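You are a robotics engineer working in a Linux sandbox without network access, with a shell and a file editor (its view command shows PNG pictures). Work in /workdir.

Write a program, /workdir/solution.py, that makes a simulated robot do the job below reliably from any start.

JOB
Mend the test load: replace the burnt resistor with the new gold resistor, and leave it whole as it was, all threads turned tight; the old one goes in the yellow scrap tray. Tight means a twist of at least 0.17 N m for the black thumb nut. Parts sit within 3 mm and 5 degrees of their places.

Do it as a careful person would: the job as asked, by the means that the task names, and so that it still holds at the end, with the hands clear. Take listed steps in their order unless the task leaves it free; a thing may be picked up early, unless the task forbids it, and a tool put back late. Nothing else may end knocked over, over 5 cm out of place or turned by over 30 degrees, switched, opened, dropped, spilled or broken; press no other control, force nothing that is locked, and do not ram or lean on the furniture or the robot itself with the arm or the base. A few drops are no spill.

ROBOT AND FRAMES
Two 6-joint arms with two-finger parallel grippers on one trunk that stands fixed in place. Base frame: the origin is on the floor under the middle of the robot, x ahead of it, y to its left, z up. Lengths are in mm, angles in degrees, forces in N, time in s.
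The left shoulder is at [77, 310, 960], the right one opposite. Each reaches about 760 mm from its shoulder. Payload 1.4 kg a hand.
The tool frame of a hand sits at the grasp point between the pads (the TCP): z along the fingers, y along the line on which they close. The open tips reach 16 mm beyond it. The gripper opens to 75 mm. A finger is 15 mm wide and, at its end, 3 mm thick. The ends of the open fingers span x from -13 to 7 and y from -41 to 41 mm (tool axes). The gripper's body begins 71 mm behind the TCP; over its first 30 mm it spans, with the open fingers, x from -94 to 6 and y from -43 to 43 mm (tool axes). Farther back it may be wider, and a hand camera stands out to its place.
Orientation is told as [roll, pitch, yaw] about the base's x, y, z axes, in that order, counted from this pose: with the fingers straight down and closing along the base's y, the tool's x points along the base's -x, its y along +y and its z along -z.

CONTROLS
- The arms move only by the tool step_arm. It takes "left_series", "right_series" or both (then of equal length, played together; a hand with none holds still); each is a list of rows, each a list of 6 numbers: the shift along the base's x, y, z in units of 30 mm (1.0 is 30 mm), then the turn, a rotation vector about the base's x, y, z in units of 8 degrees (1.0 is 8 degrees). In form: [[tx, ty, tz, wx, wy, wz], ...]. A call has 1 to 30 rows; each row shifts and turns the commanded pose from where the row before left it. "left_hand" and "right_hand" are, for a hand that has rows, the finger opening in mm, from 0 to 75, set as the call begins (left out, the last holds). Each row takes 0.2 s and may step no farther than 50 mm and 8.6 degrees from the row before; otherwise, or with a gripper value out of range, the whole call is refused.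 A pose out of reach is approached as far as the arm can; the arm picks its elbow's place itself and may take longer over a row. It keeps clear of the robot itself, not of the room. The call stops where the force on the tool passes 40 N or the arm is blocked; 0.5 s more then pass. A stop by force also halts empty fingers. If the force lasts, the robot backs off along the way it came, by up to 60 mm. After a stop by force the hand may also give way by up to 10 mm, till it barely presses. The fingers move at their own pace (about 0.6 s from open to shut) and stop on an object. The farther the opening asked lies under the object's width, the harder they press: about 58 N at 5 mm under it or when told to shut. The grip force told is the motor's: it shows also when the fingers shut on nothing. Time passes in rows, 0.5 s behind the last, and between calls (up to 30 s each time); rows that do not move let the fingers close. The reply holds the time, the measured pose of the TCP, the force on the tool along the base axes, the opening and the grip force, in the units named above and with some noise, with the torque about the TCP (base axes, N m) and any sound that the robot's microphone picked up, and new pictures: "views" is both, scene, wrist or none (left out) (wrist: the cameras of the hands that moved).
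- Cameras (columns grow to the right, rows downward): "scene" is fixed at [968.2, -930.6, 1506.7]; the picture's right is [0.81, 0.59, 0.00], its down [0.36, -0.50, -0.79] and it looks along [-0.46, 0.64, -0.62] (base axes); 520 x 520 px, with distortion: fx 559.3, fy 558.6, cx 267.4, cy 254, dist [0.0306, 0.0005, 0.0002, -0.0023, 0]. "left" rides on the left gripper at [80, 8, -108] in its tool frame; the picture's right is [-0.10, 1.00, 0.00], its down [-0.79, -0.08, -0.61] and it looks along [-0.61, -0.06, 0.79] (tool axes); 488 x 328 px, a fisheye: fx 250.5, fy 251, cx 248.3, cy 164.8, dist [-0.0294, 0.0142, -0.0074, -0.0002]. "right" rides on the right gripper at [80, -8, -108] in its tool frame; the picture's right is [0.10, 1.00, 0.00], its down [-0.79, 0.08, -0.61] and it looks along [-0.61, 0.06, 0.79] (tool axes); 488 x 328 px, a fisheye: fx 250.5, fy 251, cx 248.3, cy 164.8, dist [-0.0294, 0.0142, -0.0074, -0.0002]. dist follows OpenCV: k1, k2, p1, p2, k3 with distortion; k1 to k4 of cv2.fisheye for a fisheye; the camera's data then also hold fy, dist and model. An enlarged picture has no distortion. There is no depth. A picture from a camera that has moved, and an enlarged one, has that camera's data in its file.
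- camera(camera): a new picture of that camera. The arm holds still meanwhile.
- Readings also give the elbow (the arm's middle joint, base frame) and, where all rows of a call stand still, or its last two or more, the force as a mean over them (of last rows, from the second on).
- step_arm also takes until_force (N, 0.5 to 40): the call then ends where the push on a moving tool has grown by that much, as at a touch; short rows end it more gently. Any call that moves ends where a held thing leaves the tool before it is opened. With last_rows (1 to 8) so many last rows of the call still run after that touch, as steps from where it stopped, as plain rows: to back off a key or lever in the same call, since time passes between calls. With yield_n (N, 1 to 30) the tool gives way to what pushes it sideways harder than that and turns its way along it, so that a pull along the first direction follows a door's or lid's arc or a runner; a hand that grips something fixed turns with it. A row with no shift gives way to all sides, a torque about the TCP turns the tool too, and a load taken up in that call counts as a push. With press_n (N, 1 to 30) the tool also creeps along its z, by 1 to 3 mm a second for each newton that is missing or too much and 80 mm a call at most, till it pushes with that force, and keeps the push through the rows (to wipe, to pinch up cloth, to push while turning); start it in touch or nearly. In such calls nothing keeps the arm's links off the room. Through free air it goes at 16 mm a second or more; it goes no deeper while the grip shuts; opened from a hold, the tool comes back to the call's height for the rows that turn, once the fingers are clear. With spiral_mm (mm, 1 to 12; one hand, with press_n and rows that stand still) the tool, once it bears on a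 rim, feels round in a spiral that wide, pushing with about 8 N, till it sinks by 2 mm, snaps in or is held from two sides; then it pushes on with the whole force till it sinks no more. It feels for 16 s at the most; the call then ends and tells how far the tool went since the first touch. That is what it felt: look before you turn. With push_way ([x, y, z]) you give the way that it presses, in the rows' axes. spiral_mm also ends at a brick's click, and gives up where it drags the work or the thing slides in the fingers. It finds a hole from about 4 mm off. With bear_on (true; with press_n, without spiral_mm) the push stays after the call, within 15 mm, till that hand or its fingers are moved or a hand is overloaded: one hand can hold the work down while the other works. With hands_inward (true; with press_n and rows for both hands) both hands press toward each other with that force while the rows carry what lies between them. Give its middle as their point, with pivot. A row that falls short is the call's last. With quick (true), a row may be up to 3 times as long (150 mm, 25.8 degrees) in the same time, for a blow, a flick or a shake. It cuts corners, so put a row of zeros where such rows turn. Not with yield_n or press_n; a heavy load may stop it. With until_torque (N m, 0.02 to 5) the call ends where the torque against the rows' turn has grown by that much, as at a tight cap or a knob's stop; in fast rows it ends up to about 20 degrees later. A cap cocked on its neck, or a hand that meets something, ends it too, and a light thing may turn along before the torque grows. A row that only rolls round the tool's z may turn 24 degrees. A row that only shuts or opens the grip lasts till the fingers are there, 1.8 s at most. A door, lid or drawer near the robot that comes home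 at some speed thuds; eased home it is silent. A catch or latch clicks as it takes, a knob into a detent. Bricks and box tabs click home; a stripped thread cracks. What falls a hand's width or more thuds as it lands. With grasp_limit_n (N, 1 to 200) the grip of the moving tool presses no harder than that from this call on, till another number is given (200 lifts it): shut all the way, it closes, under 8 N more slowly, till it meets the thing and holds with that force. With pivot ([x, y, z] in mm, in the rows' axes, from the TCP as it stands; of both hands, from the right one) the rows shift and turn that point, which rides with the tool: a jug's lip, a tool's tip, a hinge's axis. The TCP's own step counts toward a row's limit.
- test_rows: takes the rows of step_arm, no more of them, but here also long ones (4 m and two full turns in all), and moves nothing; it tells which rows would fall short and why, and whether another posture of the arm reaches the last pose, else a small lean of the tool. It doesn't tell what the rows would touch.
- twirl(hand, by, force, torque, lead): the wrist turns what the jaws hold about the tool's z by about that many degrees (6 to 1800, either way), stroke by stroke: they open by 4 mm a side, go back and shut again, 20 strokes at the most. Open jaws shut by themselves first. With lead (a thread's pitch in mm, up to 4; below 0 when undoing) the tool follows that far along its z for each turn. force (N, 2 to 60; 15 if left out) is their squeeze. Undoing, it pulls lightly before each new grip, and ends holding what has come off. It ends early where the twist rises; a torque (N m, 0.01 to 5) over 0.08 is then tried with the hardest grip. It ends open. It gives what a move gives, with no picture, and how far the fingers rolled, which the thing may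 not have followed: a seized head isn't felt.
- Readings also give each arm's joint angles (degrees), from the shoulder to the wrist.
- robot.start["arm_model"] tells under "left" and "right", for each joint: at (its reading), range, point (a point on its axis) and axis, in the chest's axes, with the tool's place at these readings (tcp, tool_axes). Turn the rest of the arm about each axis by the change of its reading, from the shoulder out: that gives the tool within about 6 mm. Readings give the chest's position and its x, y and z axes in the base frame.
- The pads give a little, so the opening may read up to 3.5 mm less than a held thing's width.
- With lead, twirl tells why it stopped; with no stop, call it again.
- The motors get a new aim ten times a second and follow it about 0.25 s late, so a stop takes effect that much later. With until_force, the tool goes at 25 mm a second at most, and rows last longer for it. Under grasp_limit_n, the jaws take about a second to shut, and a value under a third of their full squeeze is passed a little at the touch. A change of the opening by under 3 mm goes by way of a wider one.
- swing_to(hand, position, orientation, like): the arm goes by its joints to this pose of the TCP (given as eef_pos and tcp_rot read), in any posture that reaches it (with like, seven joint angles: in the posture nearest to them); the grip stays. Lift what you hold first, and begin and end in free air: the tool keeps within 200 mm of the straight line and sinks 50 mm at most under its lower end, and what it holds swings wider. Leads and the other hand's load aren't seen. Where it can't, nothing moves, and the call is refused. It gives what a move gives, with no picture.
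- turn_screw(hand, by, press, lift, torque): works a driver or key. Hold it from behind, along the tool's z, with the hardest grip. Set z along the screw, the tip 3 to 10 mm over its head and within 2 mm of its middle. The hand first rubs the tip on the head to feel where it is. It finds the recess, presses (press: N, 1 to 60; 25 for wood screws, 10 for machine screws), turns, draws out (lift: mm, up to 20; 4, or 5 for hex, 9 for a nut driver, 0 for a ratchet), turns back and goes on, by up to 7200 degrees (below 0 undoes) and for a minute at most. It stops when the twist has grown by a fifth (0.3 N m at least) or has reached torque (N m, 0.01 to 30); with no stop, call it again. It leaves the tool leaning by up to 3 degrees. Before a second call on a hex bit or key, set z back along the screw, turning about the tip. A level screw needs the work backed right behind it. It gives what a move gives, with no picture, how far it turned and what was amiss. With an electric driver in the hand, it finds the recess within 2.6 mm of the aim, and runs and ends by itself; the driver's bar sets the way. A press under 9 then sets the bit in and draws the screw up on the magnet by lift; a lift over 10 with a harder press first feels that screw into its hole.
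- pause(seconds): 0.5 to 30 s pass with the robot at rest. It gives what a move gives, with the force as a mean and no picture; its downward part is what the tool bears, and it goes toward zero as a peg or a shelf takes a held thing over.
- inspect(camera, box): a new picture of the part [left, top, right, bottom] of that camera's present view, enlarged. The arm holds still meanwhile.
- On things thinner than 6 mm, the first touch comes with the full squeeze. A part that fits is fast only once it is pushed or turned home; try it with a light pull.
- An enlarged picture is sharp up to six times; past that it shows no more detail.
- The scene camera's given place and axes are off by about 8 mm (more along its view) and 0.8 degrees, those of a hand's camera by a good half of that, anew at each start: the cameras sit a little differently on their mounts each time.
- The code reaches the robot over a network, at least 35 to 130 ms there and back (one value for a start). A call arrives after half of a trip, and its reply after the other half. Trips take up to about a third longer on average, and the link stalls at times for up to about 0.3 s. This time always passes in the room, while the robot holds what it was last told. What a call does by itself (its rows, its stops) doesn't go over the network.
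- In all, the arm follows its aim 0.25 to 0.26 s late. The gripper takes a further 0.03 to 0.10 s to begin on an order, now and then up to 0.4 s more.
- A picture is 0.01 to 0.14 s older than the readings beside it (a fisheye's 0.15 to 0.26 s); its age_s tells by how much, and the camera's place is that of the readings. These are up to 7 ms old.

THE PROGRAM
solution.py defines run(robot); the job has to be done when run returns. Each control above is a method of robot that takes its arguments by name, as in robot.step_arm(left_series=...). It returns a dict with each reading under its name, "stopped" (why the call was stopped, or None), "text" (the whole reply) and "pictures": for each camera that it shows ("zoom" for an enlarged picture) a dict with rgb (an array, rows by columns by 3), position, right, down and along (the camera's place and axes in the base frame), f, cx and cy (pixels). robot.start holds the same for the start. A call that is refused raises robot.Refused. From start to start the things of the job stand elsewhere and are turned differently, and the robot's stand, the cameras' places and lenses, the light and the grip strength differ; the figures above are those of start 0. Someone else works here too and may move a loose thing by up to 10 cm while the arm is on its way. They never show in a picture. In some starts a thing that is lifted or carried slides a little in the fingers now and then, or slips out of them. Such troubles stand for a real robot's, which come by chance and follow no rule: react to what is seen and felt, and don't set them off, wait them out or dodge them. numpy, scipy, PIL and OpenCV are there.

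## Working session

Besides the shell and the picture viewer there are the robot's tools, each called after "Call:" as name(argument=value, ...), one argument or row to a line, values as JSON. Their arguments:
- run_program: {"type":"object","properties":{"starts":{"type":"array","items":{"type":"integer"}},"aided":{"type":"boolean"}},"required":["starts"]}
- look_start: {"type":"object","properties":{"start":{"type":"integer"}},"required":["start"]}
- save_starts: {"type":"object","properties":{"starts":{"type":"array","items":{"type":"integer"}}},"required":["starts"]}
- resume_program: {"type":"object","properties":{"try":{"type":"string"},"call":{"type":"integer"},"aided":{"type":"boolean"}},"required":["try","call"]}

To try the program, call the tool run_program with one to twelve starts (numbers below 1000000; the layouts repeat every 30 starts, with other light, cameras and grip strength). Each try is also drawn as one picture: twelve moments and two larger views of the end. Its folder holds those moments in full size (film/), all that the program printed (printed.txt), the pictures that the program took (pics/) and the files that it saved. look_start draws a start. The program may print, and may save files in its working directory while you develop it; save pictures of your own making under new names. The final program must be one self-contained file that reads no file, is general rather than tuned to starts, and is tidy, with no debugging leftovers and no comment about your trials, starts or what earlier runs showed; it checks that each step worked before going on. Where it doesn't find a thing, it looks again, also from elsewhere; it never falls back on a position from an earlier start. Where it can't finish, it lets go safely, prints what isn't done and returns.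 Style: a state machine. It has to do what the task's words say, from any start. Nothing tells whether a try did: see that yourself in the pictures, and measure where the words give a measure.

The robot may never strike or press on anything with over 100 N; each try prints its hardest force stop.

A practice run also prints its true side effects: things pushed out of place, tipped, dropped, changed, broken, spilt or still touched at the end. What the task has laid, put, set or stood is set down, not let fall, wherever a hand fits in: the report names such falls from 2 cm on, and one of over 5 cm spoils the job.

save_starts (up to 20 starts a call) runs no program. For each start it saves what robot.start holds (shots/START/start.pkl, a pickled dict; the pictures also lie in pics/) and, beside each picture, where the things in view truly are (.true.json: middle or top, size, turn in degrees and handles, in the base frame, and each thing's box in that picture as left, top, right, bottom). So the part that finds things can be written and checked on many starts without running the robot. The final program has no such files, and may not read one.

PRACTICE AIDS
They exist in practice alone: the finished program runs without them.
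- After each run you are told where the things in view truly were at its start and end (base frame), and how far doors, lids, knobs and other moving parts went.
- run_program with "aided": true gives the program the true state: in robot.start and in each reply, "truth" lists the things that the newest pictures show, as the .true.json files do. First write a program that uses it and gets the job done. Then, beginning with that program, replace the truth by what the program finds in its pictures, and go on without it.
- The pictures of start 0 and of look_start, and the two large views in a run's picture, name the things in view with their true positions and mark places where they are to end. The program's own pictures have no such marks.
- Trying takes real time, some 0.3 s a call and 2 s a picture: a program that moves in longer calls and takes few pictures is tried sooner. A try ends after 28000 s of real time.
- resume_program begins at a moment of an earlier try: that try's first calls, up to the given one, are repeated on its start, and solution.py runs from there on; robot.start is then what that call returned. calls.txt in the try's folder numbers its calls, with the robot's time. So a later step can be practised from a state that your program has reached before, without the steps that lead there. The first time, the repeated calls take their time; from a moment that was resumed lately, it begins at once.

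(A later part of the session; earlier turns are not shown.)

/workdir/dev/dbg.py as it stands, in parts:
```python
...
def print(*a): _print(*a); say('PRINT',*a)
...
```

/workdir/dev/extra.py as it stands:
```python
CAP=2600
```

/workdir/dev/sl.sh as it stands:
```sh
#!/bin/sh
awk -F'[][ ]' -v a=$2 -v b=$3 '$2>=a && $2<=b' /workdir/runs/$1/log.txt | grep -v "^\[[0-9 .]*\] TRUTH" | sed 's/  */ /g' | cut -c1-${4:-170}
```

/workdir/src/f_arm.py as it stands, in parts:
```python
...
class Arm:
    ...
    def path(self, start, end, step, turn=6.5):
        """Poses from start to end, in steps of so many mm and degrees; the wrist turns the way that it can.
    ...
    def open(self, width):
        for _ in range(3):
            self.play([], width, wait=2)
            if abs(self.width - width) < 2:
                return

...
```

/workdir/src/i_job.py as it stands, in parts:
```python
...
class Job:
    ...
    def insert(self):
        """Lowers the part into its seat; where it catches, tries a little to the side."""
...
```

Call:
run_program(
  starts=[129,130,126,128,99,100],
  aided=true,
)

```text
start 129: the program ran to its end; ended at 1193 s after 757 calls; force stops 0; side effects: none; picture: runs/023_start129/film.png
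truly, at the start (base frame, mm): black heat sink middle [460.0, 0.0, 844.0], turned -90.0 degrees; red vented cover middle [460.0, 0.0, 864.0], turned -90.0 degrees; gold resistor middle [460.0, 42.0, 826.0], turned -90.0 degrees; gold resistor middle [505.0, 256.0, 814.0], turned -130.0 degrees; black thumb nut middle [460.0, 72.0, 863.0], turned -90.0 degrees; black thumb nut middle [460.0, -72.0, 863.0], turned -90.0 degrees; burnt resistor middle [460.0, 0.0, 826.0], turned -90.0 degrees; scrap tray top [460.0, -175.0, 812.0], turned -90.0 degrees; yellow scrap tray middle [460.0, -175.0, 821.0], turned -90.0 degrees; test load case middle [460.0, 0.0, 835.0], turned -90.0 degrees; teal kit board middle [450.0, 0.0, 806.0], turned -90.0 degrees; flux pen middle [576.0, -386.0, 806.0], turned -88.0 degrees; flux brush middle [631.0, -254.0, 806.0], turned -10.0 degrees; coin cell marked C middle [615.0, 228.0, 802.0], turned 30.0 degrees; coin cell marked B middle [603.0, 264.0, 802.0], turned 30.0 degrees
truly, at the end (base frame, mm): black heat sink middle [461.0, 0.0, 844.0], turned -90.0 degrees; red vented cover middle [461.0, -1.0, 864.0], turned -90.0 degrees; gold resistor middle [461.0, 42.0, 826.0], turned -90.0 degrees; gold resistor middle [461.0, 0.0, 826.0], turned -90.0 degrees; gold resistor middle [460.0, -42.0, 826.0], turned -90.0 degrees; black thumb nut middle [461.0, 72.0, 863.0], turned 38.0 degrees; black thumb nut middle [460.0, -72.0, 863.0], turned -20.0 degrees; burnt resistor middle [461.0, -182.0, 822.0], turned -135.0 degrees; scrap tray top [460.0, -176.0, 812.0], turned -90.0 degrees; test load case middle [461.0, 0.0, 835.0], turned -90.0 degrees; teal kit board middle [450.0, 0.0, 806.0], turned -90.0 degrees; yellow scrap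 tray middle [460.0, -176.0, 821.0], turned -90.0 degrees; coin cell marked C middle [615.0, 228.0, 802.0], turned 30.0 degrees; coin cell marked B middle [603.0, 264.0, 802.0], turned 30.0 degrees; coin cell marked A middle [615.0, 300.0, 802.0], turned 30.0 degrees; mini USB plug middle [746.0, 74.0, 811.0], turned -178.0 degrees
truly, parts that move: power source slide switch slides from 0 (shut) to 3 (open) mm: 0 at the start, 0 to 0 on the way, 0 at the end; tester contact arm turns from -40 (shut) to 0 (open) degrees: -40 at the start, -40 to -40 on the way, -40 at the end; development board RESET button slides from 0 (shut) to 1 (open) mm: -0 at the start, -0 to -0 on the way, -0 at the end; BTN1 button slides from 0 (shut) to 1 (open) mm: -0 at the start, -0 to -0 on the way, -0 at the end; BTN0 button slides from 0 (shut) to 1 (open) mm: -0 at the start, -0 to -0 on the way, -0 at the end; HALT key slides from 0 (shut) to 2 (open) mm: -0 at the start, -0 to -0 on the way, -0 at the end; top drawer unit drawer slides from 0 (shut) to 455 (open) mm: 0 at the start, 0 to 0 on the way, 0 at the end
Could not fit the heat sink: the arm was stopped: stopped in row 11 (left hand): the held thing left the tool; the commanded pose is now the measured one
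The test load is mended.

start 130: the program ran to its end; ended at 126 s after 84 calls; force stops 0; side effects: none; picture: runs/023_start130/film.png
truly, at the start (base frame, mm): black heat sink middle [360.0, 100.0, 844.0], turned -90.0 degrees; red vented cover middle [360.0, 100.0, 864.0], turned -90.0 degrees; gold resistor middle [360.0, 142.0, 826.0], turned -90.0 degrees; gold resistor middle [288.0, 320.0, 818.0], turned -78.0 degrees; gold resistor middle [360.0, 58.0, 826.0], turned -90.0 degrees; black thumb nut middle [360.0, 172.0, 863.0], turned -90.0 degrees; black thumb nut middle [360.0, 28.0, 863.0], turned -90.0 degrees; burnt resistor middle [360.0, 100.0, 826.0], turned -90.0 degrees; scrap tray top [360.0, -75.0, 812.0], turned -90.0 degrees; flux pen middle [476.0, -285.0, 806.0], turned -88.0 degrees; blue heat mat middle [550.0, -285.0, 801.0], turned -90.0 degrees; blue repair board middle [555.0, -285.0, 804.0], turned -90.0 degrees; flux brush middle [531.0, -153.0, 806.0], turned -10.0 degrees; clogged fume filter middle [680.0, -272.0, 882.0], turned -90.0 degrees; soldering iron cord middle [608.0, -453.0, 807.0]; fume fan middle [700.0, -272.0, 869.0], turned -90.0 degrees
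truly, at the end (base frame, mm): black heat sink middle [360.0, 100.0, 844.0], turned -90.0 degrees; red vented cover middle [360.0, 100.0, 864.0], turned -90.0 degrees; gold resistor middle [360.0, 142.0, 826.0], turned -90.0 degrees; gold resistor middle [288.0, 320.0, 818.0], turned -78.0 degrees; gold resistor middle [360.0, 58.0, 826.0], turned -90.0 degrees; black thumb nut middle [360.0, 172.0, 863.0], turned -90.0 degrees; black thumb nut middle [360.0, 28.0, 863.0], turned -90.0 degrees; burnt resistor middle [360.0, 100.0, 826.0], turned -90.0 degrees; scrap tray top [360.0, -75.0, 812.0], turned -90.0 degrees; flux pen middle [476.0, -285.0, 806.0], turned -88.0 degrees; blue heat mat middle [550.0, -285.0, 801.0], turned -90.0 degrees; blue repair board middle [555.0, -285.0, 804.0], turned -90.0 degrees; flux brush middle [531.0, -153.0, 806.0], turned -10.0 degrees; clogged fume filter middle [680.0, -272.0, 882.0], turned -90.0 degrees; soldering iron cord middle [608.0, -453.0, 807.0]; fume fan middle [700.0, -272.0, 869.0], turned -90.0 degrees
Could not find the new resistor and lay it face up: the arm did not get where it was sent
Could not find the new resistor and lay it face up: the arm did not get where it was sent
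Could not find the new resistor and lay it face up: the arm did not get where it was sent
Could not find the new resistor and lay it face up: the arm did not get where it was sent
Could not find the new resistor and lay it face up: the arm did not get where it was sent
Could not find the new resistor and lay it face up: the arm did not get where it was sent
Could not find the new resistor and lay it face up: the arm did not get where it was sent
Could not find the new resistor and lay it face up: the arm did not get where it was sent
Not done: find the new resistor and lay it face up; take off the left thumb nut; take off the right thumb nut; take off the cover; find the burnt resistor; take out the heat sink; read the labels; put the burnt resistor in the scrap tray; fit the new resistor; fit the heat sink; fit the cover; fit the left thumb nut; fit the right thumb nut; take the hand clear

start 126: the program ran to its end; ended at 1157 s after 716 calls; force stops 0; side effects: none; picture: runs/023_start126/film.png
truly, at the start (base frame, mm): red vented cover middle [460.0, 150.0, 864.0], turned -90.0 degrees; gold resistor middle [460.0, 192.0, 826.0], turned -90.0 degrees; gold resistor middle [508.0, 359.0, 818.0], turned -86.0 degrees; gold resistor middle [460.0, 108.0, 826.0], turned -90.0 degrees; black thumb nut middle [460.0, 222.0, 863.0], turned -90.0 degrees; black thumb nut middle [460.0, 78.0, 863.0], turned -90.0 degrees; burnt resistor middle [460.0, 150.0, 826.0], turned -90.0 degrees; scrap tray top [460.0, -25.0, 812.0], turned -90.0 degrees; test load leaflet middle [428.0, -441.0, 933.0], turned -92.0 degrees; flux pen middle [576.0, -235.0, 806.0], turned -88.0 degrees; yellow scrap tray middle [460.0, -25.0, 821.0], turned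 -90.0 degrees; blue heat mat middle [650.0, -235.0, 801.0], turned -90.0 degrees; blue repair board middle [655.0, -235.0, 804.0], turned -90.0 degrees; flux brush middle [631.0, -103.0, 806.0], turned -10.0 degrees; soldering iron cord middle [708.0, -403.0, 807.0]
truly, at the end (base frame, mm): black heat sink middle [459.0, 150.0, 844.0], turned -90.0 degrees; red vented cover middle [459.0, 149.0, 864.0], turned -90.0 degrees; gold resistor middle [460.0, 191.0, 826.0], turned -90.0 degrees; gold resistor middle [460.0, 149.0, 826.0], turned -90.0 degrees; gold resistor middle [460.0, 107.0, 826.0], turned -90.0 degrees; black thumb nut middle [460.0, 221.0, 863.0], turned 72.0 degrees; black thumb nut middle [459.0, 77.0, 863.0], turned -83.0 degrees; burnt resistor middle [460.0, -27.0, 822.0], turned -135.0 degrees; scrap tray top [460.0, -25.0, 812.0], turned -90.0 degrees; test load leaflet middle [428.0, -441.0, 933.0], turned -92.0 degrees; test load case middle [460.0, 149.0, 835.0], turned -90.0 degrees; teal kit board middle [450.0, 150.0, 806.0], turned -90.0 degrees; yellow scrap tray middle [460.0, -25.0, 821.0], turned -90.0 degrees; flux pen middle [576.0, -235.0, 806.0], turned -88.0 degrees; blue heat mat middle [650.0, -235.0, 801.0], turned -90.0 degrees; blue repair board middle [655.0, -235.0, 804.0], turned -90.0 degrees
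truly, parts that move: BTN0 button slides from 0 (shut) to 1 (open) mm: -0 at the start, -0 to -0 on the way, -0 at the end; tester contact arm turns from -40 (shut) to 0 (open) degrees: -40 at the start, -40 to -40 on the way, -40 at the end; power source slide switch slides from 0 (shut) to 3 (open) mm: 0 at the start, 0 to 0 on the way, 0 at the end
The test load is mended.

start 128: the program ran to its end; ended at 1132 s after 718 calls; force stops 0; side effects: none; picture: runs/023_start128/film.png
truly, at the start (base frame, mm): black heat sink middle [410.0, 150.0, 844.0], turned -90.0 degrees; red vented cover middle [410.0, 150.0, 864.0], turned -90.0 degrees; gold resistor middle [410.0, 192.0, 826.0], turned -90.0 degrees; gold resistor middle [292.0, 111.0, 809.0], turned 177.0 degrees; black thumb nut middle [410.0, 222.0, 863.0], turned -90.0 degrees; black thumb nut middle [410.0, 78.0, 863.0], turned -90.0 degrees; burnt resistor middle [410.0, 150.0, 826.0], turned -90.0 degrees; scrap tray top [410.0, -25.0, 812.0], turned -90.0 degrees; test load leaflet middle [388.0, -417.0, 933.0], turned -89.0 degrees; test load case middle [410.0, 150.0, 835.0], turned -90.0 degrees; teal kit board middle [400.0, 150.0, 806.0], turned -90.0 degrees; coin cell marked C middle [565.0, 378.0, 802.0], turned 30.0 degrees; coin cell marked B middle [553.0, 414.0, 802.0], turned 30.0 degrees; yellow scrap tray middle [410.0, -25.0, 821.0], turned -90.0 degrees; flux pen middle [526.0, -235.0, 806.0], turned -88.0 degrees
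truly, at the end (base frame, mm): black heat sink middle [411.0, 149.0, 844.0], turned -90.0 degrees; red vented cover middle [411.0, 148.0, 864.0], turned -90.0 degrees; gold resistor middle [411.0, 191.0, 826.0], turned -90.0 degrees; gold resistor middle [411.0, 149.0, 826.0], turned -90.0 degrees; gold resistor middle [410.0, 107.0, 826.0], turned -90.0 degrees; black thumb nut middle [411.0, 221.0, 863.0], turned 88.0 degrees; black thumb nut middle [410.0, 77.0, 863.0], turned 57.0 degrees; burnt resistor middle [411.0, -30.0, 822.0], turned -135.0 degrees; scrap tray top [410.0, -26.0, 812.0], turned -90.0 degrees; test load case middle [411.0, 149.0, 835.0], turned -90.0 degrees; teal kit board middle [400.0, 150.0, 806.0], turned -90.0 degrees; yellow scrap tray middle [410.0, -26.0, 821.0], turned -90.0 degrees; test load leaflet middle [388.0, -417.0, 933.0], turned -89.0 degrees; coin cell marked C middle [565.0, 378.0, 802.0], turned 30.0 degrees; coin cell marked B middle [553.0, 414.0, 802.0], turned 30.0 degrees; dark red radio development board middle [698.0, 155.0, 808.0], turned 2.0 degrees
truly, parts that move: tester contact arm turns from -40 (shut) to 0 (open) degrees: -40 at the start, -40 to -40 on the way, -40 at the end; BTN0 button slides from 0 (shut) to 1 (open) mm: -0 at the start, -0 to -0 on the way, -0 at the end; power source slide switch slides from 0 (shut) to 3 (open) mm: 0 at the start, 0 to 0 on the way, 0 at the end
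The test load is mended.

start 99: the program ran to its end; ended at 1342 s after 855 calls; force stops 0; side effects: none; picture: runs/023_start99/film.png
truly, at the start (base frame, mm): black heat sink middle [460.0, 0.0, 844.0], turned -90.0 degrees; red vented cover middle [460.0, 0.0, 864.0], turned -90.0 degrees; gold resistor middle [460.0, 42.0, 826.0], turned -90.0 degrees; gold resistor middle [505.0, 256.0, 814.0], turned -130.0 degrees; gold resistor middle [460.0, -42.0, 826.0], turned -90.0 degrees; black thumb nut middle [460.0, 72.0, 863.0], turned -90.0 degrees; black thumb nut middle [460.0, -72.0, 863.0], turned -90.0 degrees; burnt resistor middle [460.0, 0.0, 826.0], turned -90.0 degrees; scrap tray top [460.0, -175.0, 812.0], turned -90.0 degrees; test load case middle [460.0, 0.0, 835.0], turned -90.0 degrees; teal kit board middle [450.0, 0.0, 806.0], turned -90.0 degrees; yellow scrap tray middle [460.0, -175.0, 821.0], turned -90.0 degrees; coin cell marked C middle [615.0, 228.0, 802.0], turned 30.0 degrees; coin cell marked B middle [603.0, 264.0, 802.0], turned 30.0 degrees
truly, at the end (base frame, mm): black heat sink middle [460.0, -1.0, 844.0], turned -91.0 degrees; red vented cover middle [460.0, 0.0, 864.0], turned -90.0 degrees; gold resistor middle [460.0, 41.0, 826.0], turned -90.0 degrees; gold resistor middle [460.0, -1.0, 826.0], turned -90.0 degrees; gold resistor middle [460.0, -43.0, 826.0], turned -90.0 degrees; black thumb nut middle [461.0, 71.0, 863.0], turned 104.0 degrees; black thumb nut middle [460.0, -73.0, 863.0], turned -38.0 degrees; burnt resistor middle [461.0, -181.0, 822.0], turned -149.0 degrees; scrap tray top [460.0, -176.0, 812.0], turned -90.0 degrees; test load case middle [460.0, -1.0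, 835.0], turned -90.0 degrees; teal kit board middle [450.0, 0.0, 806.0], turned -90.0 degrees; yellow scrap tray middle [460.0, -176.0, 821.0], turned -90.0 degrees; coin cell marked C middle [615.0, 228.0, 802.0], turned 30.0 degrees; coin cell marked B middle [603.0, 264.0, 802.0], turned 30.0 degrees; coin cell marked A middle [615.0, 300.0, 802.0], turned 30.0 degrees; mini USB plug middle [746.0, 74.0, 811.0], turned -178.0 degrees
truly, parts that move: power source slide switch slides from 0 (shut) to 3 (open) mm: 0 at the start, 0 to 0 on the way, 0 at the end; tester contact arm turns from -40 (shut) to 0 (open) degrees: -40 at the start, -40 to -40 on the way, -40 at the end; development board RESET button slides from 0 (shut) to 1 (open) mm: -0 at the start, -0 to -0 on the way, -0 at the end; BTN1 button slides from 0 (shut) to 1 (open) mm: -0 at the start, -0 to -0 on the way, -0 at the end; BTN0 button slides from 0 (shut) to 1 (open) mm: -0 at the start, -0 to -0 on the way, -0 at the end; top drawer unit drawer slides from 0 (shut) to 455 (open) mm: 0 at the start, 0 to 0 on the way, 0 at the end
Could not fit the heat sink: the heat sink does not come into line
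The test load is mended.

start 100: the program ran to its end; ended at 1474 s after 856 calls; force stops 0; side effects: none; picture: runs/023_start100/film.png
truly, at the start (base frame, mm): black heat sink middle [360.0, 100.0, 844.0], turned -90.0 degrees; red vented cover middle [360.0, 100.0, 864.0], turned -90.0 degrees; gold resistor middle [288.0, 320.0, 818.0], turned -78.0 degrees; gold resistor middle [360.0, 58.0, 826.0], turned -90.0 degrees; black thumb nut middle [360.0, 172.0, 863.0], turned -90.0 degrees; black thumb nut middle [360.0, 28.0, 863.0], turned -90.0 degrees; scrap tray top [360.0, -75.0, 812.0], turned -90.0 degrees; flux pen middle [476.0, -285.0, 806.0], turned -88.0 degrees; blue heat mat middle [550.0, -285.0, 801.0], turned -90.0 degrees; blue repair board middle [555.0, -285.0, 804.0], turned -90.0 degrees; flux brush middle [531.0, -153.0, 806.0], turned -10.0 degrees; clogged fume filter middle [680.0, -272.0, 882.0], turned -90.0 degrees; soldering iron cord middle [608.0, -453.0, 807.0]; fume fan middle [700.0, -272.0, 869.0], turned -90.0 degrees; alcohol dispenser middle [640.0, -135.0, 842.0], turned -90.0 degrees; fume fan switch middle [714.0, -312.0, 940.0], turned to -12.0 degrees (shut -12.0, open 12.0)
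truly, at the end (base frame, mm): black heat sink middle [360.0, 99.0, 844.0], turned -90.0 degrees; red vented cover middle [361.0, 99.0, 864.0], turned -90.0 degrees; gold resistor middle [360.0, 141.0, 826.0], turned -90.0 degrees; gold resistor middle [360.0, 57.0, 826.0], turned -90.0 degrees; black thumb nut middle [361.0, 171.0, 863.0], turned 60.0 degrees; black thumb nut middle [360.0, 27.0, 863.0], turned 144.0 degrees; burnt resistor middle [359.0, -78.0, 822.0], turned -135.0 degrees; scrap tray top [360.0, -75.0, 812.0], turned -90.0 degrees; flux pen middle [476.0, -285.0, 806.0], turned -88.0 degrees; blue heat mat middle [550.0, -285.0, 801.0], turned -90.0 degrees; blue repair board middle [555.0, -285.0, 804.0], turned -90.0 degrees; flux brush middle [531.0, -153.0, 806.0], turned -10.0 degrees; clogged fume filter middle [680.0, -272.0, 882.0], turned -90.0 degrees; test load case middle [360.0, 99.0, 835.0], turned -90.0 degrees; soldering iron cord middle [608.0, -453.0, 807.0]; fume fan middle [700.0, -272.0, 869.0], turned -90.0 degrees
truly, parts that move: fume fan switch turns from -12 (shut) to 12 (open) degrees: -12 at the start, -12 to -12 on the way, -12 at the end; tester contact arm turns from -40 (shut) to 0 (open) degrees: -40 at the start, -40 to -40 on the way, -40 at the end
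Could not take off the left thumb nut: the arm did not get where it was sent
Could not take off the right thumb nut: the arm was stopped: stopped in row 15 (left hand): the held thing left the tool; the commanded pose is now the measured one
Could not take off the right thumb nut: the arm did not get where it was sent
Could not fit the new resistor: the arm was stopped: stopped in row 15 (left hand): the held thing left the tool; the commanded pose is now the measured one
Could not fit the cover: the cover does not show where it should be
The test load is mended.
```

```bash
cd /workdir; cp old/solution_run022.py solution.py; sh dev/sl.sh 023_start130 30 84 210 | grep -v convinces | grep -v "fit " | head -80
```

```text
[30 49.0] travel.go at [-84.5 154.7 160.4] [-7. 8. -0.] err [ 0.1 -1.4 0.4 -0.1 0. -0.3] F [1.5 0.5 0.8] M [ 0.02 -0.02 0.01] w 74.9 0.1
[31 49.0] CLUES new resistor [[134.0, 404.0], [111.0, -214.0], [-78.0, 218.0], [111.0, 533.0]] [0.92 0.89 0.95]
[32 51.5] travel.go at [-100.6 234.2 149.6] [-41. 12. -0.] err [-3.2 -0.3 -0.7 -0.5 0. -0.2] F [3.3 1.7 1.5] M [-0.01 0. -0.04] w 74.9 0.1
[34 54.4] travel.go at [-130.2 215.2 138.4] [-4. 26. 0.] err [ 9.8 9. 2.6 0. 4.1 -12.5] F [1.1 1.9 1.9] M [-0.02 0.04 -0.03] w 74.9 0.2
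[34 54.4] PRINT Could not find the new resistor and lay it face up: the arm did not get where it was sent
[34 54.4] STATE recover | find the new resistor and lay it face up tries 2.5
[35 55.4] recover.relax at [-129.6 214.7 139. ] [-3. 26. -0.] err [ 0.7 -0.5 0.6 -0.3 0.2 0.1] F [-1.6 0.2 -2.2] M [ 0.05 -0.05 0.01] w 74.9 0.0
[36 56.3] recover.go at [-129.2 212.2 140.1] [-3. 26. -1.] err [ 0.4 -2.4 1.1 -0.6 0.2 0.3] F [-1.4 0.8 -1.5] M [ 0.02 -0.04 0.02] w 74.9 0.1
[36 56.3] STATE begin | find the new resistor and lay it face up tries 2.5
[36 56.3] STATE lay_face_up | find the new resistor and lay it face up tries 2.75
[37 58.3] travel.go at [-84.2 156.1 161.2] [-6. 8. -0.] err [ 0.4 -0. 1.2 -0.2 -0.1 0.3] F [-2.9 1.2 -1.4] M [-0.03 -0.01 -0.07] w 74.9 0.0
[38 58.3] CLUES new resistor [[134.0, 404.0], [112.0, -212.0], [-78.0, 218.0], [112.0, 535.0]] [0.98 0.94 1.01]
[39 60.8] travel.go at [-99.1 234.4 149.4] [-40. 12. -1.] err [-1.6 -0.5 -0.9 -0.7 0.4 0.4] F [-0.2 -0.2 -1.4] M [ 0.04 -0.04 0.02] w 74.9 0.1
[41 63.6] travel.go at [-129.7 214. 139.2] [-2. 26. -1.] err [ 10.4 7.4 3.5 -0.7 4.4 -11.9] F [1.3 2.1 1.7] M [ 0. 0.07 -0.07] w 74.9 0.1
[43 67.7] travel.go at [-80.7 201.4 155.1] [48. 8. -4.] err [ 9.7 7.2 5.1 -5.9 -0.8 -11.4] F [-1.6 -1.1 -1.9] M [0.02 0.01 0. ] w 74.9 0.0
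[43 67.7] PRINT Could not find the new resistor and lay it face up: the arm did not get where it was sent
[43 67.7] STATE recover | find the new resistor and lay it face up tries 3.75
[44 68.6] recover.relax at [-81. 201.2 154. ] [48. 8. -4.] err [-0.3 -0.2 -1.1 0.1 0.1 0. ] F [ 1.5 -1. 0.6] M [ 0.02 0.01 -0.04] w 74.9 0.1
[45 69.6] recover.go at [-81. 201.3 151.9] [49. 8. -4.] err [-0.1 0. -2.1 0.3 -0.1 0. ] F [2.1 0.9 0.2] M [ 0. 0.04 -0.05] w 74.9 0.1
[45 69.6] STATE begin | find the new resistor and lay it face up tries 3.75
[45 69.6] STATE lay_face_up | find the new resistor and lay it face up tries 4.0
[46 72.8] travel.go at [-85.1 156.3 159. ] [-7. 8. -0.] err [-0.5 0.3 -1. -0.2 0.1 -0.2] F [-2.1 -0.5 -1.1] M [ 0.04 -0.01 0.02] w 74.9 0.0
[47 72.8] CLUES new resistor [[134.0, 403.0], [111.0, -214.0], [-78.0, 217.0], [112.0, 533.0]] [1.03 0.98 1.06]
[48 75.3] travel.go at [-98.6 234.2 149.5] [-41. 12. -0.] err [-1.4 -0.3 -0.8 -0.2 -0.1 0.2] F [2.7 0.7 1.1] M [0.06 0.04 0.02] w 74.9 0.1
[50 78.1] travel.go at [-129.4 214.2 138.3] [-4. 26. 0.] err [ 10.5 8.1 2.5 0. 4.2 -12.4] F [1.6 2. 1.8] M [ 0. 0.08 -0.05] w 74.9 0.1
[50 78.1] PRINT Could not find the new resistor and lay it face up: the arm did not get where it was sent
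[50 78.1] STATE recover | find the new resistor and lay it face up tries 5.0
[51 79.1] recover.relax at [-129.6 213.9 138.2] [-4. 26. 0.] err [-0.2 -0.3 -0.1 0. 0. -0. ] F [-2.3 0.1 -0.4] M [ 0. 0.02 -0.01] w 74.9 0.0
[52 80.1] recover.go at [-129.5 213.2 138.2] [-3. 26. 0.] err [ 0. -0.8 0.1 -0. -0.2 0.3] F [1.2 1.4 0.6] M [ 0.01 0. -0.03] w 74.9 0.0
[52 80.1] STATE begin | find the new resistor and lay it face up tries 5.0
[52 80.1] STATE lay_face_up | find the new resistor and lay it face up tries 5.25
[53 82.0] travel.go at [-86.5 154.6 159.6] [-6. 7. -0.] err [-1.6 -1.4 -0.4 -0.2 0.8 -0.1] F [-2.4 1.2 -1.7] M [-0.04 -0.01 -0.03] w 74.9 0.0
[54 82.0] CLUES new resistor [[134.0, 403.0], [112.0, -212.0], [-78.0, 218.0], [113.0, 535.0]] [1.02 0.98 1.05]
[55 84.7] travel.go at [-100.2 235.5 150.1] [-41. 11. -1.] err [-2.2 0.5 -0.1 -0.1 1. 0.1] F [ 0.3 0.1 -0.7] M [ 0.02 -0.02 0.04] w 74.9 0.1
[57 87.6] travel.go at [-132.3 214.9 139.8] [-2. 25. -0.] err [ 8.2 8.4 4.1 -0.6 4.7 -11.8] F [1.6 1.8 2.6] M [ 0. 0.03 -0.07] w 74.9 0.1
[59 91.6] travel.go at [-82.3 201.8 155.4] [48. 7. -4.] err [ 8.5 7.7 5.5 -6.3 -0.5 -11.5] F [-1.6 -0.9 -0.9] M [ 0.02 -0.04 0. ] w 74.9 0.0
[59 91.6] PRINT Could not find the new resistor and lay it face up: the arm did not get where it was sent
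[59 91.6] STATE recover | find the new resistor and lay it face up tries 6.25
[60 92.6] recover.relax at [-82.6 202.1 154.6] [48. 7. -4.] err [-0.3 0.3 -0.8 -0.1 0.1 0. ] F [0.3 0. 2. ] M [ 0.02 -0.01 -0.01] w 74.9 0.0
[61 93.5] recover.go at [-81.6 202.5 152.9] [48. 7. -4.] err [ 1. 0.4 -1.8 -0. -0. 0.1] F [-0.2 -0.4 0.9] M [0.03 0. 0.02] w 74.9 0.1
[61 93.5] STATE begin | find the new resistor and lay it face up tries 6.25
[61 93.5] STATE lay_face_up | find the new resistor and lay it face up tries 6.5
[62 96.7] travel.go at [-84.1 154.6 158.8] [-7. 8. -0.] err [ 0.6 -1.3 -1.2 -0.3 -0.1 -0.3] F [ 0. 0.1 -1.7] M [-0.02 0. 0.01] w 74.9 0.2
[63 96.7] CLUES new resistor [[134.0, 404.0], [111.0, -213.0], [-78.0, 218.0], [113.0, 534.0]] [0.94 0.9 0.96]
[64 99.2] travel.go at [-98.3 234.9 148.7] [-41. 12. -0.] err [-1.1 0.3 -1.6 -0.5 0. 0.1] F [ 1.8 -0.1 0.2] M [ 0. -0.03 0.02] w 74.9 0.0
[66 102.1] travel.go at [-129.3 215.2 138.2] [-3. 26. -0.] err [ 10.4 8.9 2.4 -0.2 3.7 -12. ] F [1.8 1.2 2.2] M [-0.02 0. 0. ] w 74.9 0.0
[66 102.1] PRINT Could not find the new resistor and lay it face up: the arm did not get where it was sent
[66 102.1] STATE recover | find the new resistor and lay it face up tries 7.5
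[67 103.0] recover.relax at [-129.3 214.4 137.9] [-3. 26. -0.] err [ 0.1 -0.8 -0.3 0. 0.1 -0.2] F [-1.3 0.6 -0.7] M [ 0.01 0.02 -0.08] w 74.9 0.1
[68 104.0] recover.go at [-129.4 213.4 137.5] [-3. 26. 0.] err [-0. -1.1 -0.3 0.2 0.5 0.1] F [0.6 2.5 0.1] M [ 0.02 0.01 -0.04] w 74.9 0.0
[68 104.0] STATE begin | find the new resistor and lay it face up tries 7.5
[68 104.0] STATE lay_face_up | find the new resistor and lay it face up tries 7.75
[69 106.0] travel.go at [-84.1 157. 160.2] [-6. 8. -0.] err [ 0.5 0.9 0.2 -0.1 -0.3 0.1] F [-3.3 0.6 -1.6] M [ 0.01 -0.02 0. ] w 74.9 0.1
[70 106.0] CLUES new resistor [[134.0, 404.0], [112.0, -212.0], [-78.0, 218.0], [111.0, 537.0]] [0.99 0.95 1.02]
[71 108.5] travel.go at [-98.2 235.6 149.9] [-40. 12. -1.] err [-0.6 0.5 -0.4 -0.6 0.4 0.4] F [-1.1 -0.1 0.2] M [0.06 0.01 0. ] w 74.9 0.1
[73 111.3] travel.go at [-128.4 215.3 138.2] [-3. 26. -0.] err [ 11.6 8.7 2.5 -0.3 3.9 -12. ] F [1.9 0.9 2.5] M [-0.01 0.09 -0.04] w 74.9 0.0
[73 111.3] PRINT Could not find the new resistor and lay it face up: the arm did not get where it was sent
[73 111.3] STATE recover | find the new resistor and lay it face up tries 8.75
[74 112.3] recover.relax at [-128. 215.5 138.8] [-3. 26. -0.] err [ 0.4 0.2 0.5 -0.3 0. 0.1] F [-1.5 -1.7 -1.9] M [ 0.04 -0.01 0.03] w 74.9 0.1
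[75 113.2] recover.go at [-127.6 215.9 139.2] [-2. 26. -1.] err [ 0.4 0.4 0.4 -0.3 0.2 0.3] F [-0.5 -1.1 -1.2] M [ 0.03 -0.01 0.04] w 74.9 0.1
[75 113.2] STATE begin | find the new resistor and lay it face up tries 8.75
[75 113.2] STATE lay_face_up | find the new resistor and lay it face up tries 9.0
[76 115.2] travel.go at [-83.9 154.9 161.3] [-6. 8. -0.] err [ 0.7 -1.2 1.3 -0.1 0. 0.1] F [-2. 0.6 -1.4] M [ 0. -0.01 -0.02] w 74.9 0.1
[77 115.2] CLUES new resistor [[134.0, 404.0], [111.0, -212.0], [-78.0, 218.0], [112.0, 537.0]] [1.02 0.98 1.05]
[78 117.7] travel.go at [-98.8 234.3 150.9] [-40. 12. -0.] err [-1.3 -0.8 0.7 -0.3 0.2 0.5] F [2.5 1.1 1. ] M [ 0.04 -0.01 0.04] w 74.9 0.1
[80 120.6] travel.go at [-129.8 214.1 141. ] [-2. 26. -0.] err [ 10.4 7.4 5.2 -0.4 4.2 -11.6] F [1.5 1.7 1.1] M [-0.02 0.07 -0.04] w 74.9 0.0
[80 120.6] PRINT Could not find the new resistor and lay it face up: the arm did not get where it was sent
[80 120.6] STATE recover | find the new resistor and lay it face up tries 10.0
[81 121.5] recover.relax at [-129.8 214.1 141. ] [-2. 26. -0.] err [ 0. 0. -0. 0. 0. 0.] F [ 0.1 0.5 -0.1] M [ 0. 0.02 -0.02] w 74.9 0.1
[81 121.5] recover.go at [-129.8 214.1 141. ] [-2. 26. -0.] err [ 0. 0. -0. 0. 0. 0.] F [ 0.1 0.5 -0.1] M [ 0. 0.02 -0.02] w 74.9 0.1
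[81 121.5] STATE begin | find the new resistor and lay it face up tries 10.0
[81 121.5] STATE give_up | find the new resistor and lay it face up tries 10.25
[82 122.5] give_up.relax at [-129.8 214.1 141. ] [-2. 26. -0.] err [0. 0. 0. 0. 0. 0.] F [-0.1 -0.1 0.1] M [-0.02 -0.01 0.01] w 74.9 0.0
[83 123.5] <lambda>.open at [-129.8 214.1 141. ] [-2. 26. -0.] err [0. 0. 0. 0. 0. 0.] F [0.2 1.4 0.5] M [-0.03 -0.03 -0.01] w 74.9 0.0
[84 125.7] <lambda>.go at [-129.4 214.4 200.7] [-2. 26. -1.] err [ 0.4 0.4 -0.3 -0.6 0.2 -0.1] F [-0.6 -2.4 -3. ] M [ 0.01 -0.04 0.04] w 74.9 0.1
[84 125.7] PRINT Not done: find the new resistor and lay it face up; take off the left thumb nut; take off the right thumb nut; take off the cover; find the burnt resistor; take out the heat sink; read the labe
```

View /workdir/runs/023_start130/film.png

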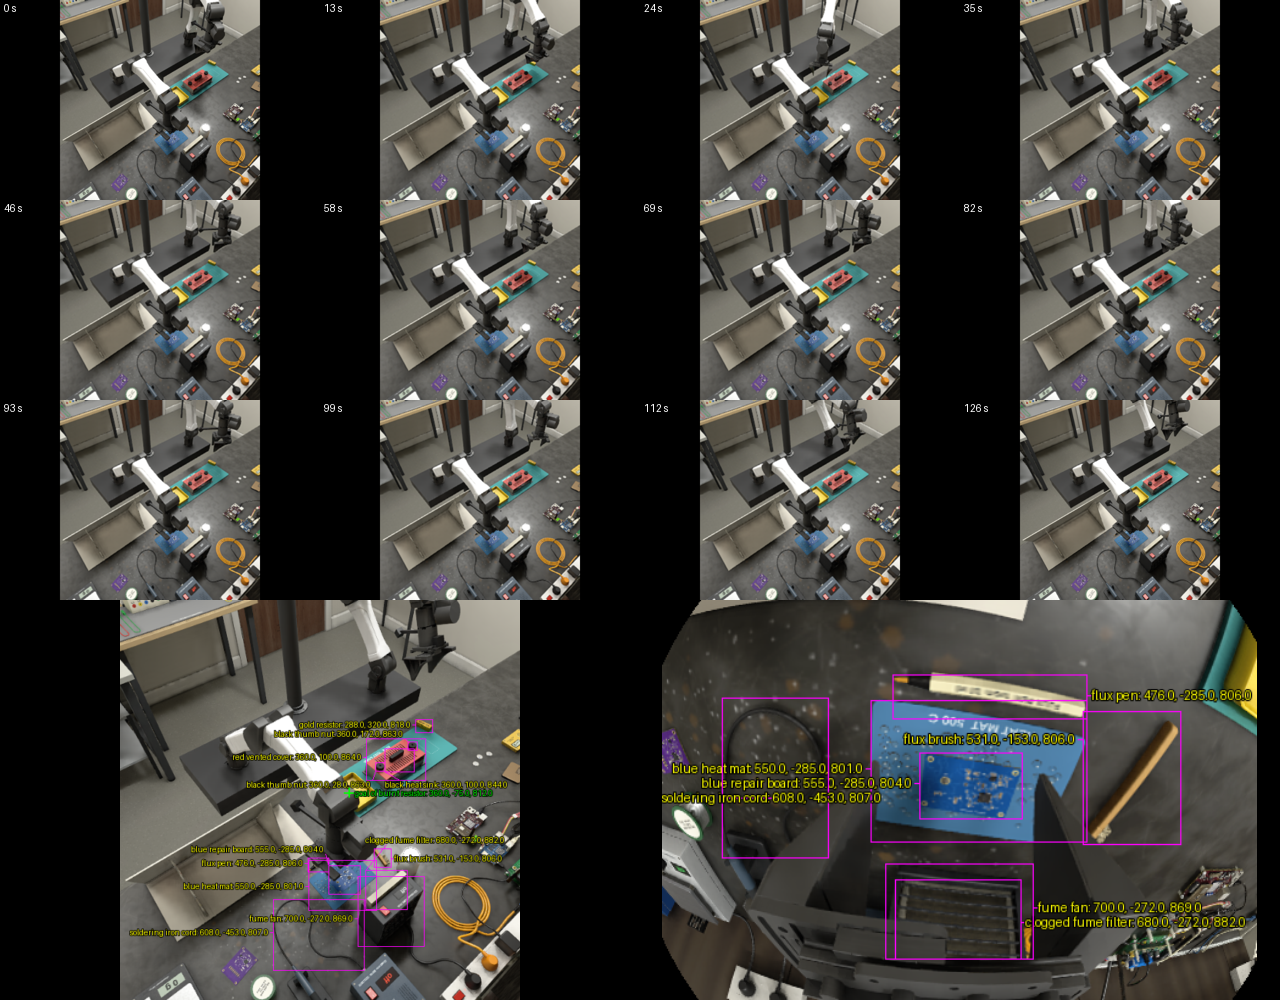

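```bash
cd /workdir; cat src/e_chain.py | head -80; python3 - <<'E'
import pickle,numpy as np,sys
sys.path.insert(0,'dev')
D=pickle.load(open('runs/023_start130/dbg.pkl','rb'))
for n in (30,32,34,37,39,41,43,44):
    k,kw,r=D['calls'][n-1]
    print(n,k,len(kw.get('left_series',[])),{a:b for a,b in r.items() if a.startswith('left') and a[5:] in('eef_pos','tcp_rot','joint angles','elbow') or a not in('truth',) and not a.startswith(('left','right','chest'))})
E
```

```text
# ------------------------------------------------------------------ the arm's geometry

GRIP_POINT = np.array([-2.0, 0.0, 11.0])    # the middle of the pads' ends, in the tool frame
MOVING_JOINTS = [0, 1, 3, 4, 5, 6]
JOINT_RESERVE = np.array([[8, 8], [8, 8], [38, 25], [12, 12], [20, 20], [9, 9]])    # kept from the limits in plans


def read_pose(reply, side):
    roll, pitch, yaw = reply[side + "_tcp_rot"]
    return pose(reply[side + "_eef_pos"], rot([0, 0, yaw]) @ rot([0, pitch, 0]) @ rot([roll, 0, 0]) @ FINGERS_DOWN)


def hand_at(point, yaw, lean, roll=0.0):
    """The tool pose with the pads' ends at a point; lean tips the wrist back, toward the camera's side."""
    turn = rot([0, 0, yaw]) @ rot([0, -lean, 0]) @ rot([roll, 0, 0]) @ FINGERS_DOWN
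    return pose(point - turn @ GRIP_POINT, turn)


def hand_angles(tool):
    """Yaw, lean and roll of a tool pose, or of several."""
    x, y, z = (tool[..., :3, :3] @ FINGERS_DOWN).T
    return np.degrees([np.arctan2(x[1], x[0]), np.arctan2(x[2], np.hypot(x[0], x[1])), np.arctan2(y[2], z[2])])


def hand_above(tips, yaw, lean):
    """The tool pose over the origin that has the fingers' lowest corner at the height tips."""
    tool = hand_at(np.zeros(3), yaw, lean)
    return raised(tool, tips - apply(tool, [[6, 0, 16], [-6, 0, 16]])[:, 2].min())


class Chain:
    """An arm's joints as the motors read them, in the base frame."""

    def __init__(self, start, side):
        model = {key: np.array(value, float) for key, value in start["arm_model"][side].items()}
        chest = pose(start["chest position"], np.array(start["chest axes"], float).T)
        self.zero, self.limits = model["at"][MOVING_JOINTS], model["range"][MOVING_JOINTS]
        self.points = apply(chest, model["point"][MOVING_JOINTS])
        self.axes = np.array([unit(chest[:3, :3] @ axis) for axis in model["axis"][MOVING_JOINTS]])
        self.tool = read_pose(start, side)

    def links(self, joints):
        result = [np.eye(4)]
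        for point, axis, angle in zip(self.points, self.axes, joints - self.zero):
            result.append(result[-1] @ about(point, axis * angle))
        return result

    def place(self, joints):
        return self.links(joints)[-1] @ self.tool

    def bearing(self, p):
        x, y = p[:2, 3] - self.points[0, :2]
        return np.degrees(np.arctan2(y, x))

    def solve(self, target, joints=None):
        """The joint angles that reach a pose, nearest to the given ones; None if there are none."""
        if joints is None:
            swing = self.bearing(target) - self.bearing(self.tool)
            turns = np.array([swing, 0, 0, 0, 0, heading(target) - heading(self.tool) - swing])
            joints = wrap(self.zero + turns * np.sign(self.axes[:, 2]))
        for _ in range(15):
            links = np.array(self.links(joints))
            tool = links[-1] @ self.tool
            error = difference(tool, target)
            if length(error) < .02:
                return joints
            axes = np.einsum("nij,nj->ni", links[:-1, :3, :3], self.axes)
            points = np.einsum("nij,nj->ni", links[:-1, :3, :3], self.points) + links[:-1, :3, 3]
            slopes = np.c_[np.radians(np.cross(axes, tool[:3, 3] - points)), axes].T
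            step = np.linalg.solve(slopes.T @ slopes + 1e-4 * np.eye(6), slopes.T @ error)
            joints = joints + step / max(1, np.abs(step).max() / 25)
        return None

    def margin(self, joints, reserve=JOINT_RESERVE):
        """By how many degrees the joints stay within their range, less a reserve."""
        if joints is None:
            return -90.0
        return (np.c_[joints - self.limits[:, 0], self.limits[:, 1] - joints] - reserve).min()


30 step_arm 12 {'stopped': None, 'clock': 49.0, 'left_eef_pos': [278.3, 256.9, 969.0], 'left_tcp_rot': [0.2, -7.7, -9.4], 'left_joint angles': [11.1, -8.3, 0.0, 113.9, 66.7, 90.4, 1.7], 'left_elbow': [42.8, 304.8, 1224.1]}
32 step_arm 9 {'stopped': None, 'clock': 51.5, 'left_eef_pos': [263.0, 338.6, 957.4], 'left_tcp_rot': [-0.3, -11.7, -43.8], 'left_joint angles': [-8.8, -14.9, 0.0, 121.5, 66.5, 80.6, -52.1], 'left_elbow': [14.3, 292.9, 1213.1]}
34 step_arm 14 {'stopped': None, 'clock': 54.4, 'left_eef_pos': [229.3, 318.8, 946.3], 'left_tcp_rot': [1.2, -25.3, -6.2], 'left_joint angles': [-7.7, -38.4, 0.0, 138.6, 54.9, 85.3, -12.6], 'left_elbow': [-80.4, 279.7, 1167.6]}
37 step_arm 7 {'stopped': None, 'clock': 58.3, 'left_eef_pos': [278.6, 258.3, 969.8], 'left_tcp_rot': [0.2, -7.8, -8.8], 'left_joint angles': [10.7, -8.4, 0.0, 113.9, 66.8, 90.4, 1.9], 'left_elbow': [41.9, 301.0, 1219.5]}
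39 step_arm 9 {'stopped': None, 'clock': 60.8, 'left_eef_pos': [264.6, 338.8, 957.1], 'left_tcp_rot': [-0.7, -11.5, -43.0], 'left_joint angles': [-8.9, -14.2, 0.0, 121.1, 66.5, 80.6, -51.4], 'left_elbow': [14.5, 294.0, 1219.0]}
41 step_arm 14 {'stopped': None, 'clock': 63.6, 'left_eef_pos': [229.9, 317.6, 947.1], 'left_tcp_rot': [0.4, -25.0, -5.1], 'left_joint angles': [-7.8, -37.8, 0.0, 138.1, 55.1, 85.0, -11.7], 'left_elbow': [-81.0, 281.2, 1169.0]}
43 step_arm 17 {'stopped': None, 'clock': 67.7, 'left_eef_pos': [281.6, 302.9, 962.7], 'left_tcp_rot': [-3.4, -7.6, 45.7], 'left_joint angles': [-6.3, -11.2, 0.0, 117.9, 65.3, 92.2, 39.1], 'left_elbow': [28.6, 297.4, 1216.8]}
44 step_arm 2 {'stopped': None, 'clock': 68.6, 'left_eef_pos': [281.3, 302.7, 961.6], 'left_tcp_rot': [-3.3, -7.6, 45.7], 'left_joint angles': [-6.3, -11.2, 0.0, 118.0, 65.2, 92.2, 39.0], 'left_elbow': [28.6, 297.4, 1216.8]}
```

```bash
cd /workdir; grep -n "PRINT" runs/023_start100/log.txt | cut -c1-150; grep -n "PRINT" runs/023_start129/log.txt runs/023_start99/log.txt | cut -c1-150
```

```text
107:[34 62.7] PRINT Could not take off the left thumb nut: the arm did not get where it was sent
261:[162 362.6] PRINT Could not take off the right thumb nut: the arm was stopped: stopped in row 15 (left hand): the held thing left the tool; the co
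1385:[259 567.6] PRINT Could not take off the right thumb nut: the arm did not get where it was sent
1883:[461 848.9] PRINT Could not fit the new resistor: the arm was stopped: stopped in row 15 (left hand): the held thing left the tool; the commanded
2044:[544 957.2] PRINT Could not fit the cover: the cover does not show where it should be
2517:[856 1473.6] PRINT The test load is mended.
runs/023_start129/log.txt:593:[371 614.9] PRINT Could not fit the heat sink: the arm was stopped: stopped in row 11 (left hand): the held thing left t
runs/023_start129/log.txt:1169:[757 1193.2] PRINT The test load is mended.
runs/023_start99/log.txt:740:[474 750.2] PRINT Could not fit the heat sink: the heat sink does not come into line
runs/023_start99/log.txt:1278:[855 1341.8] PRINT The test load is mended.
```

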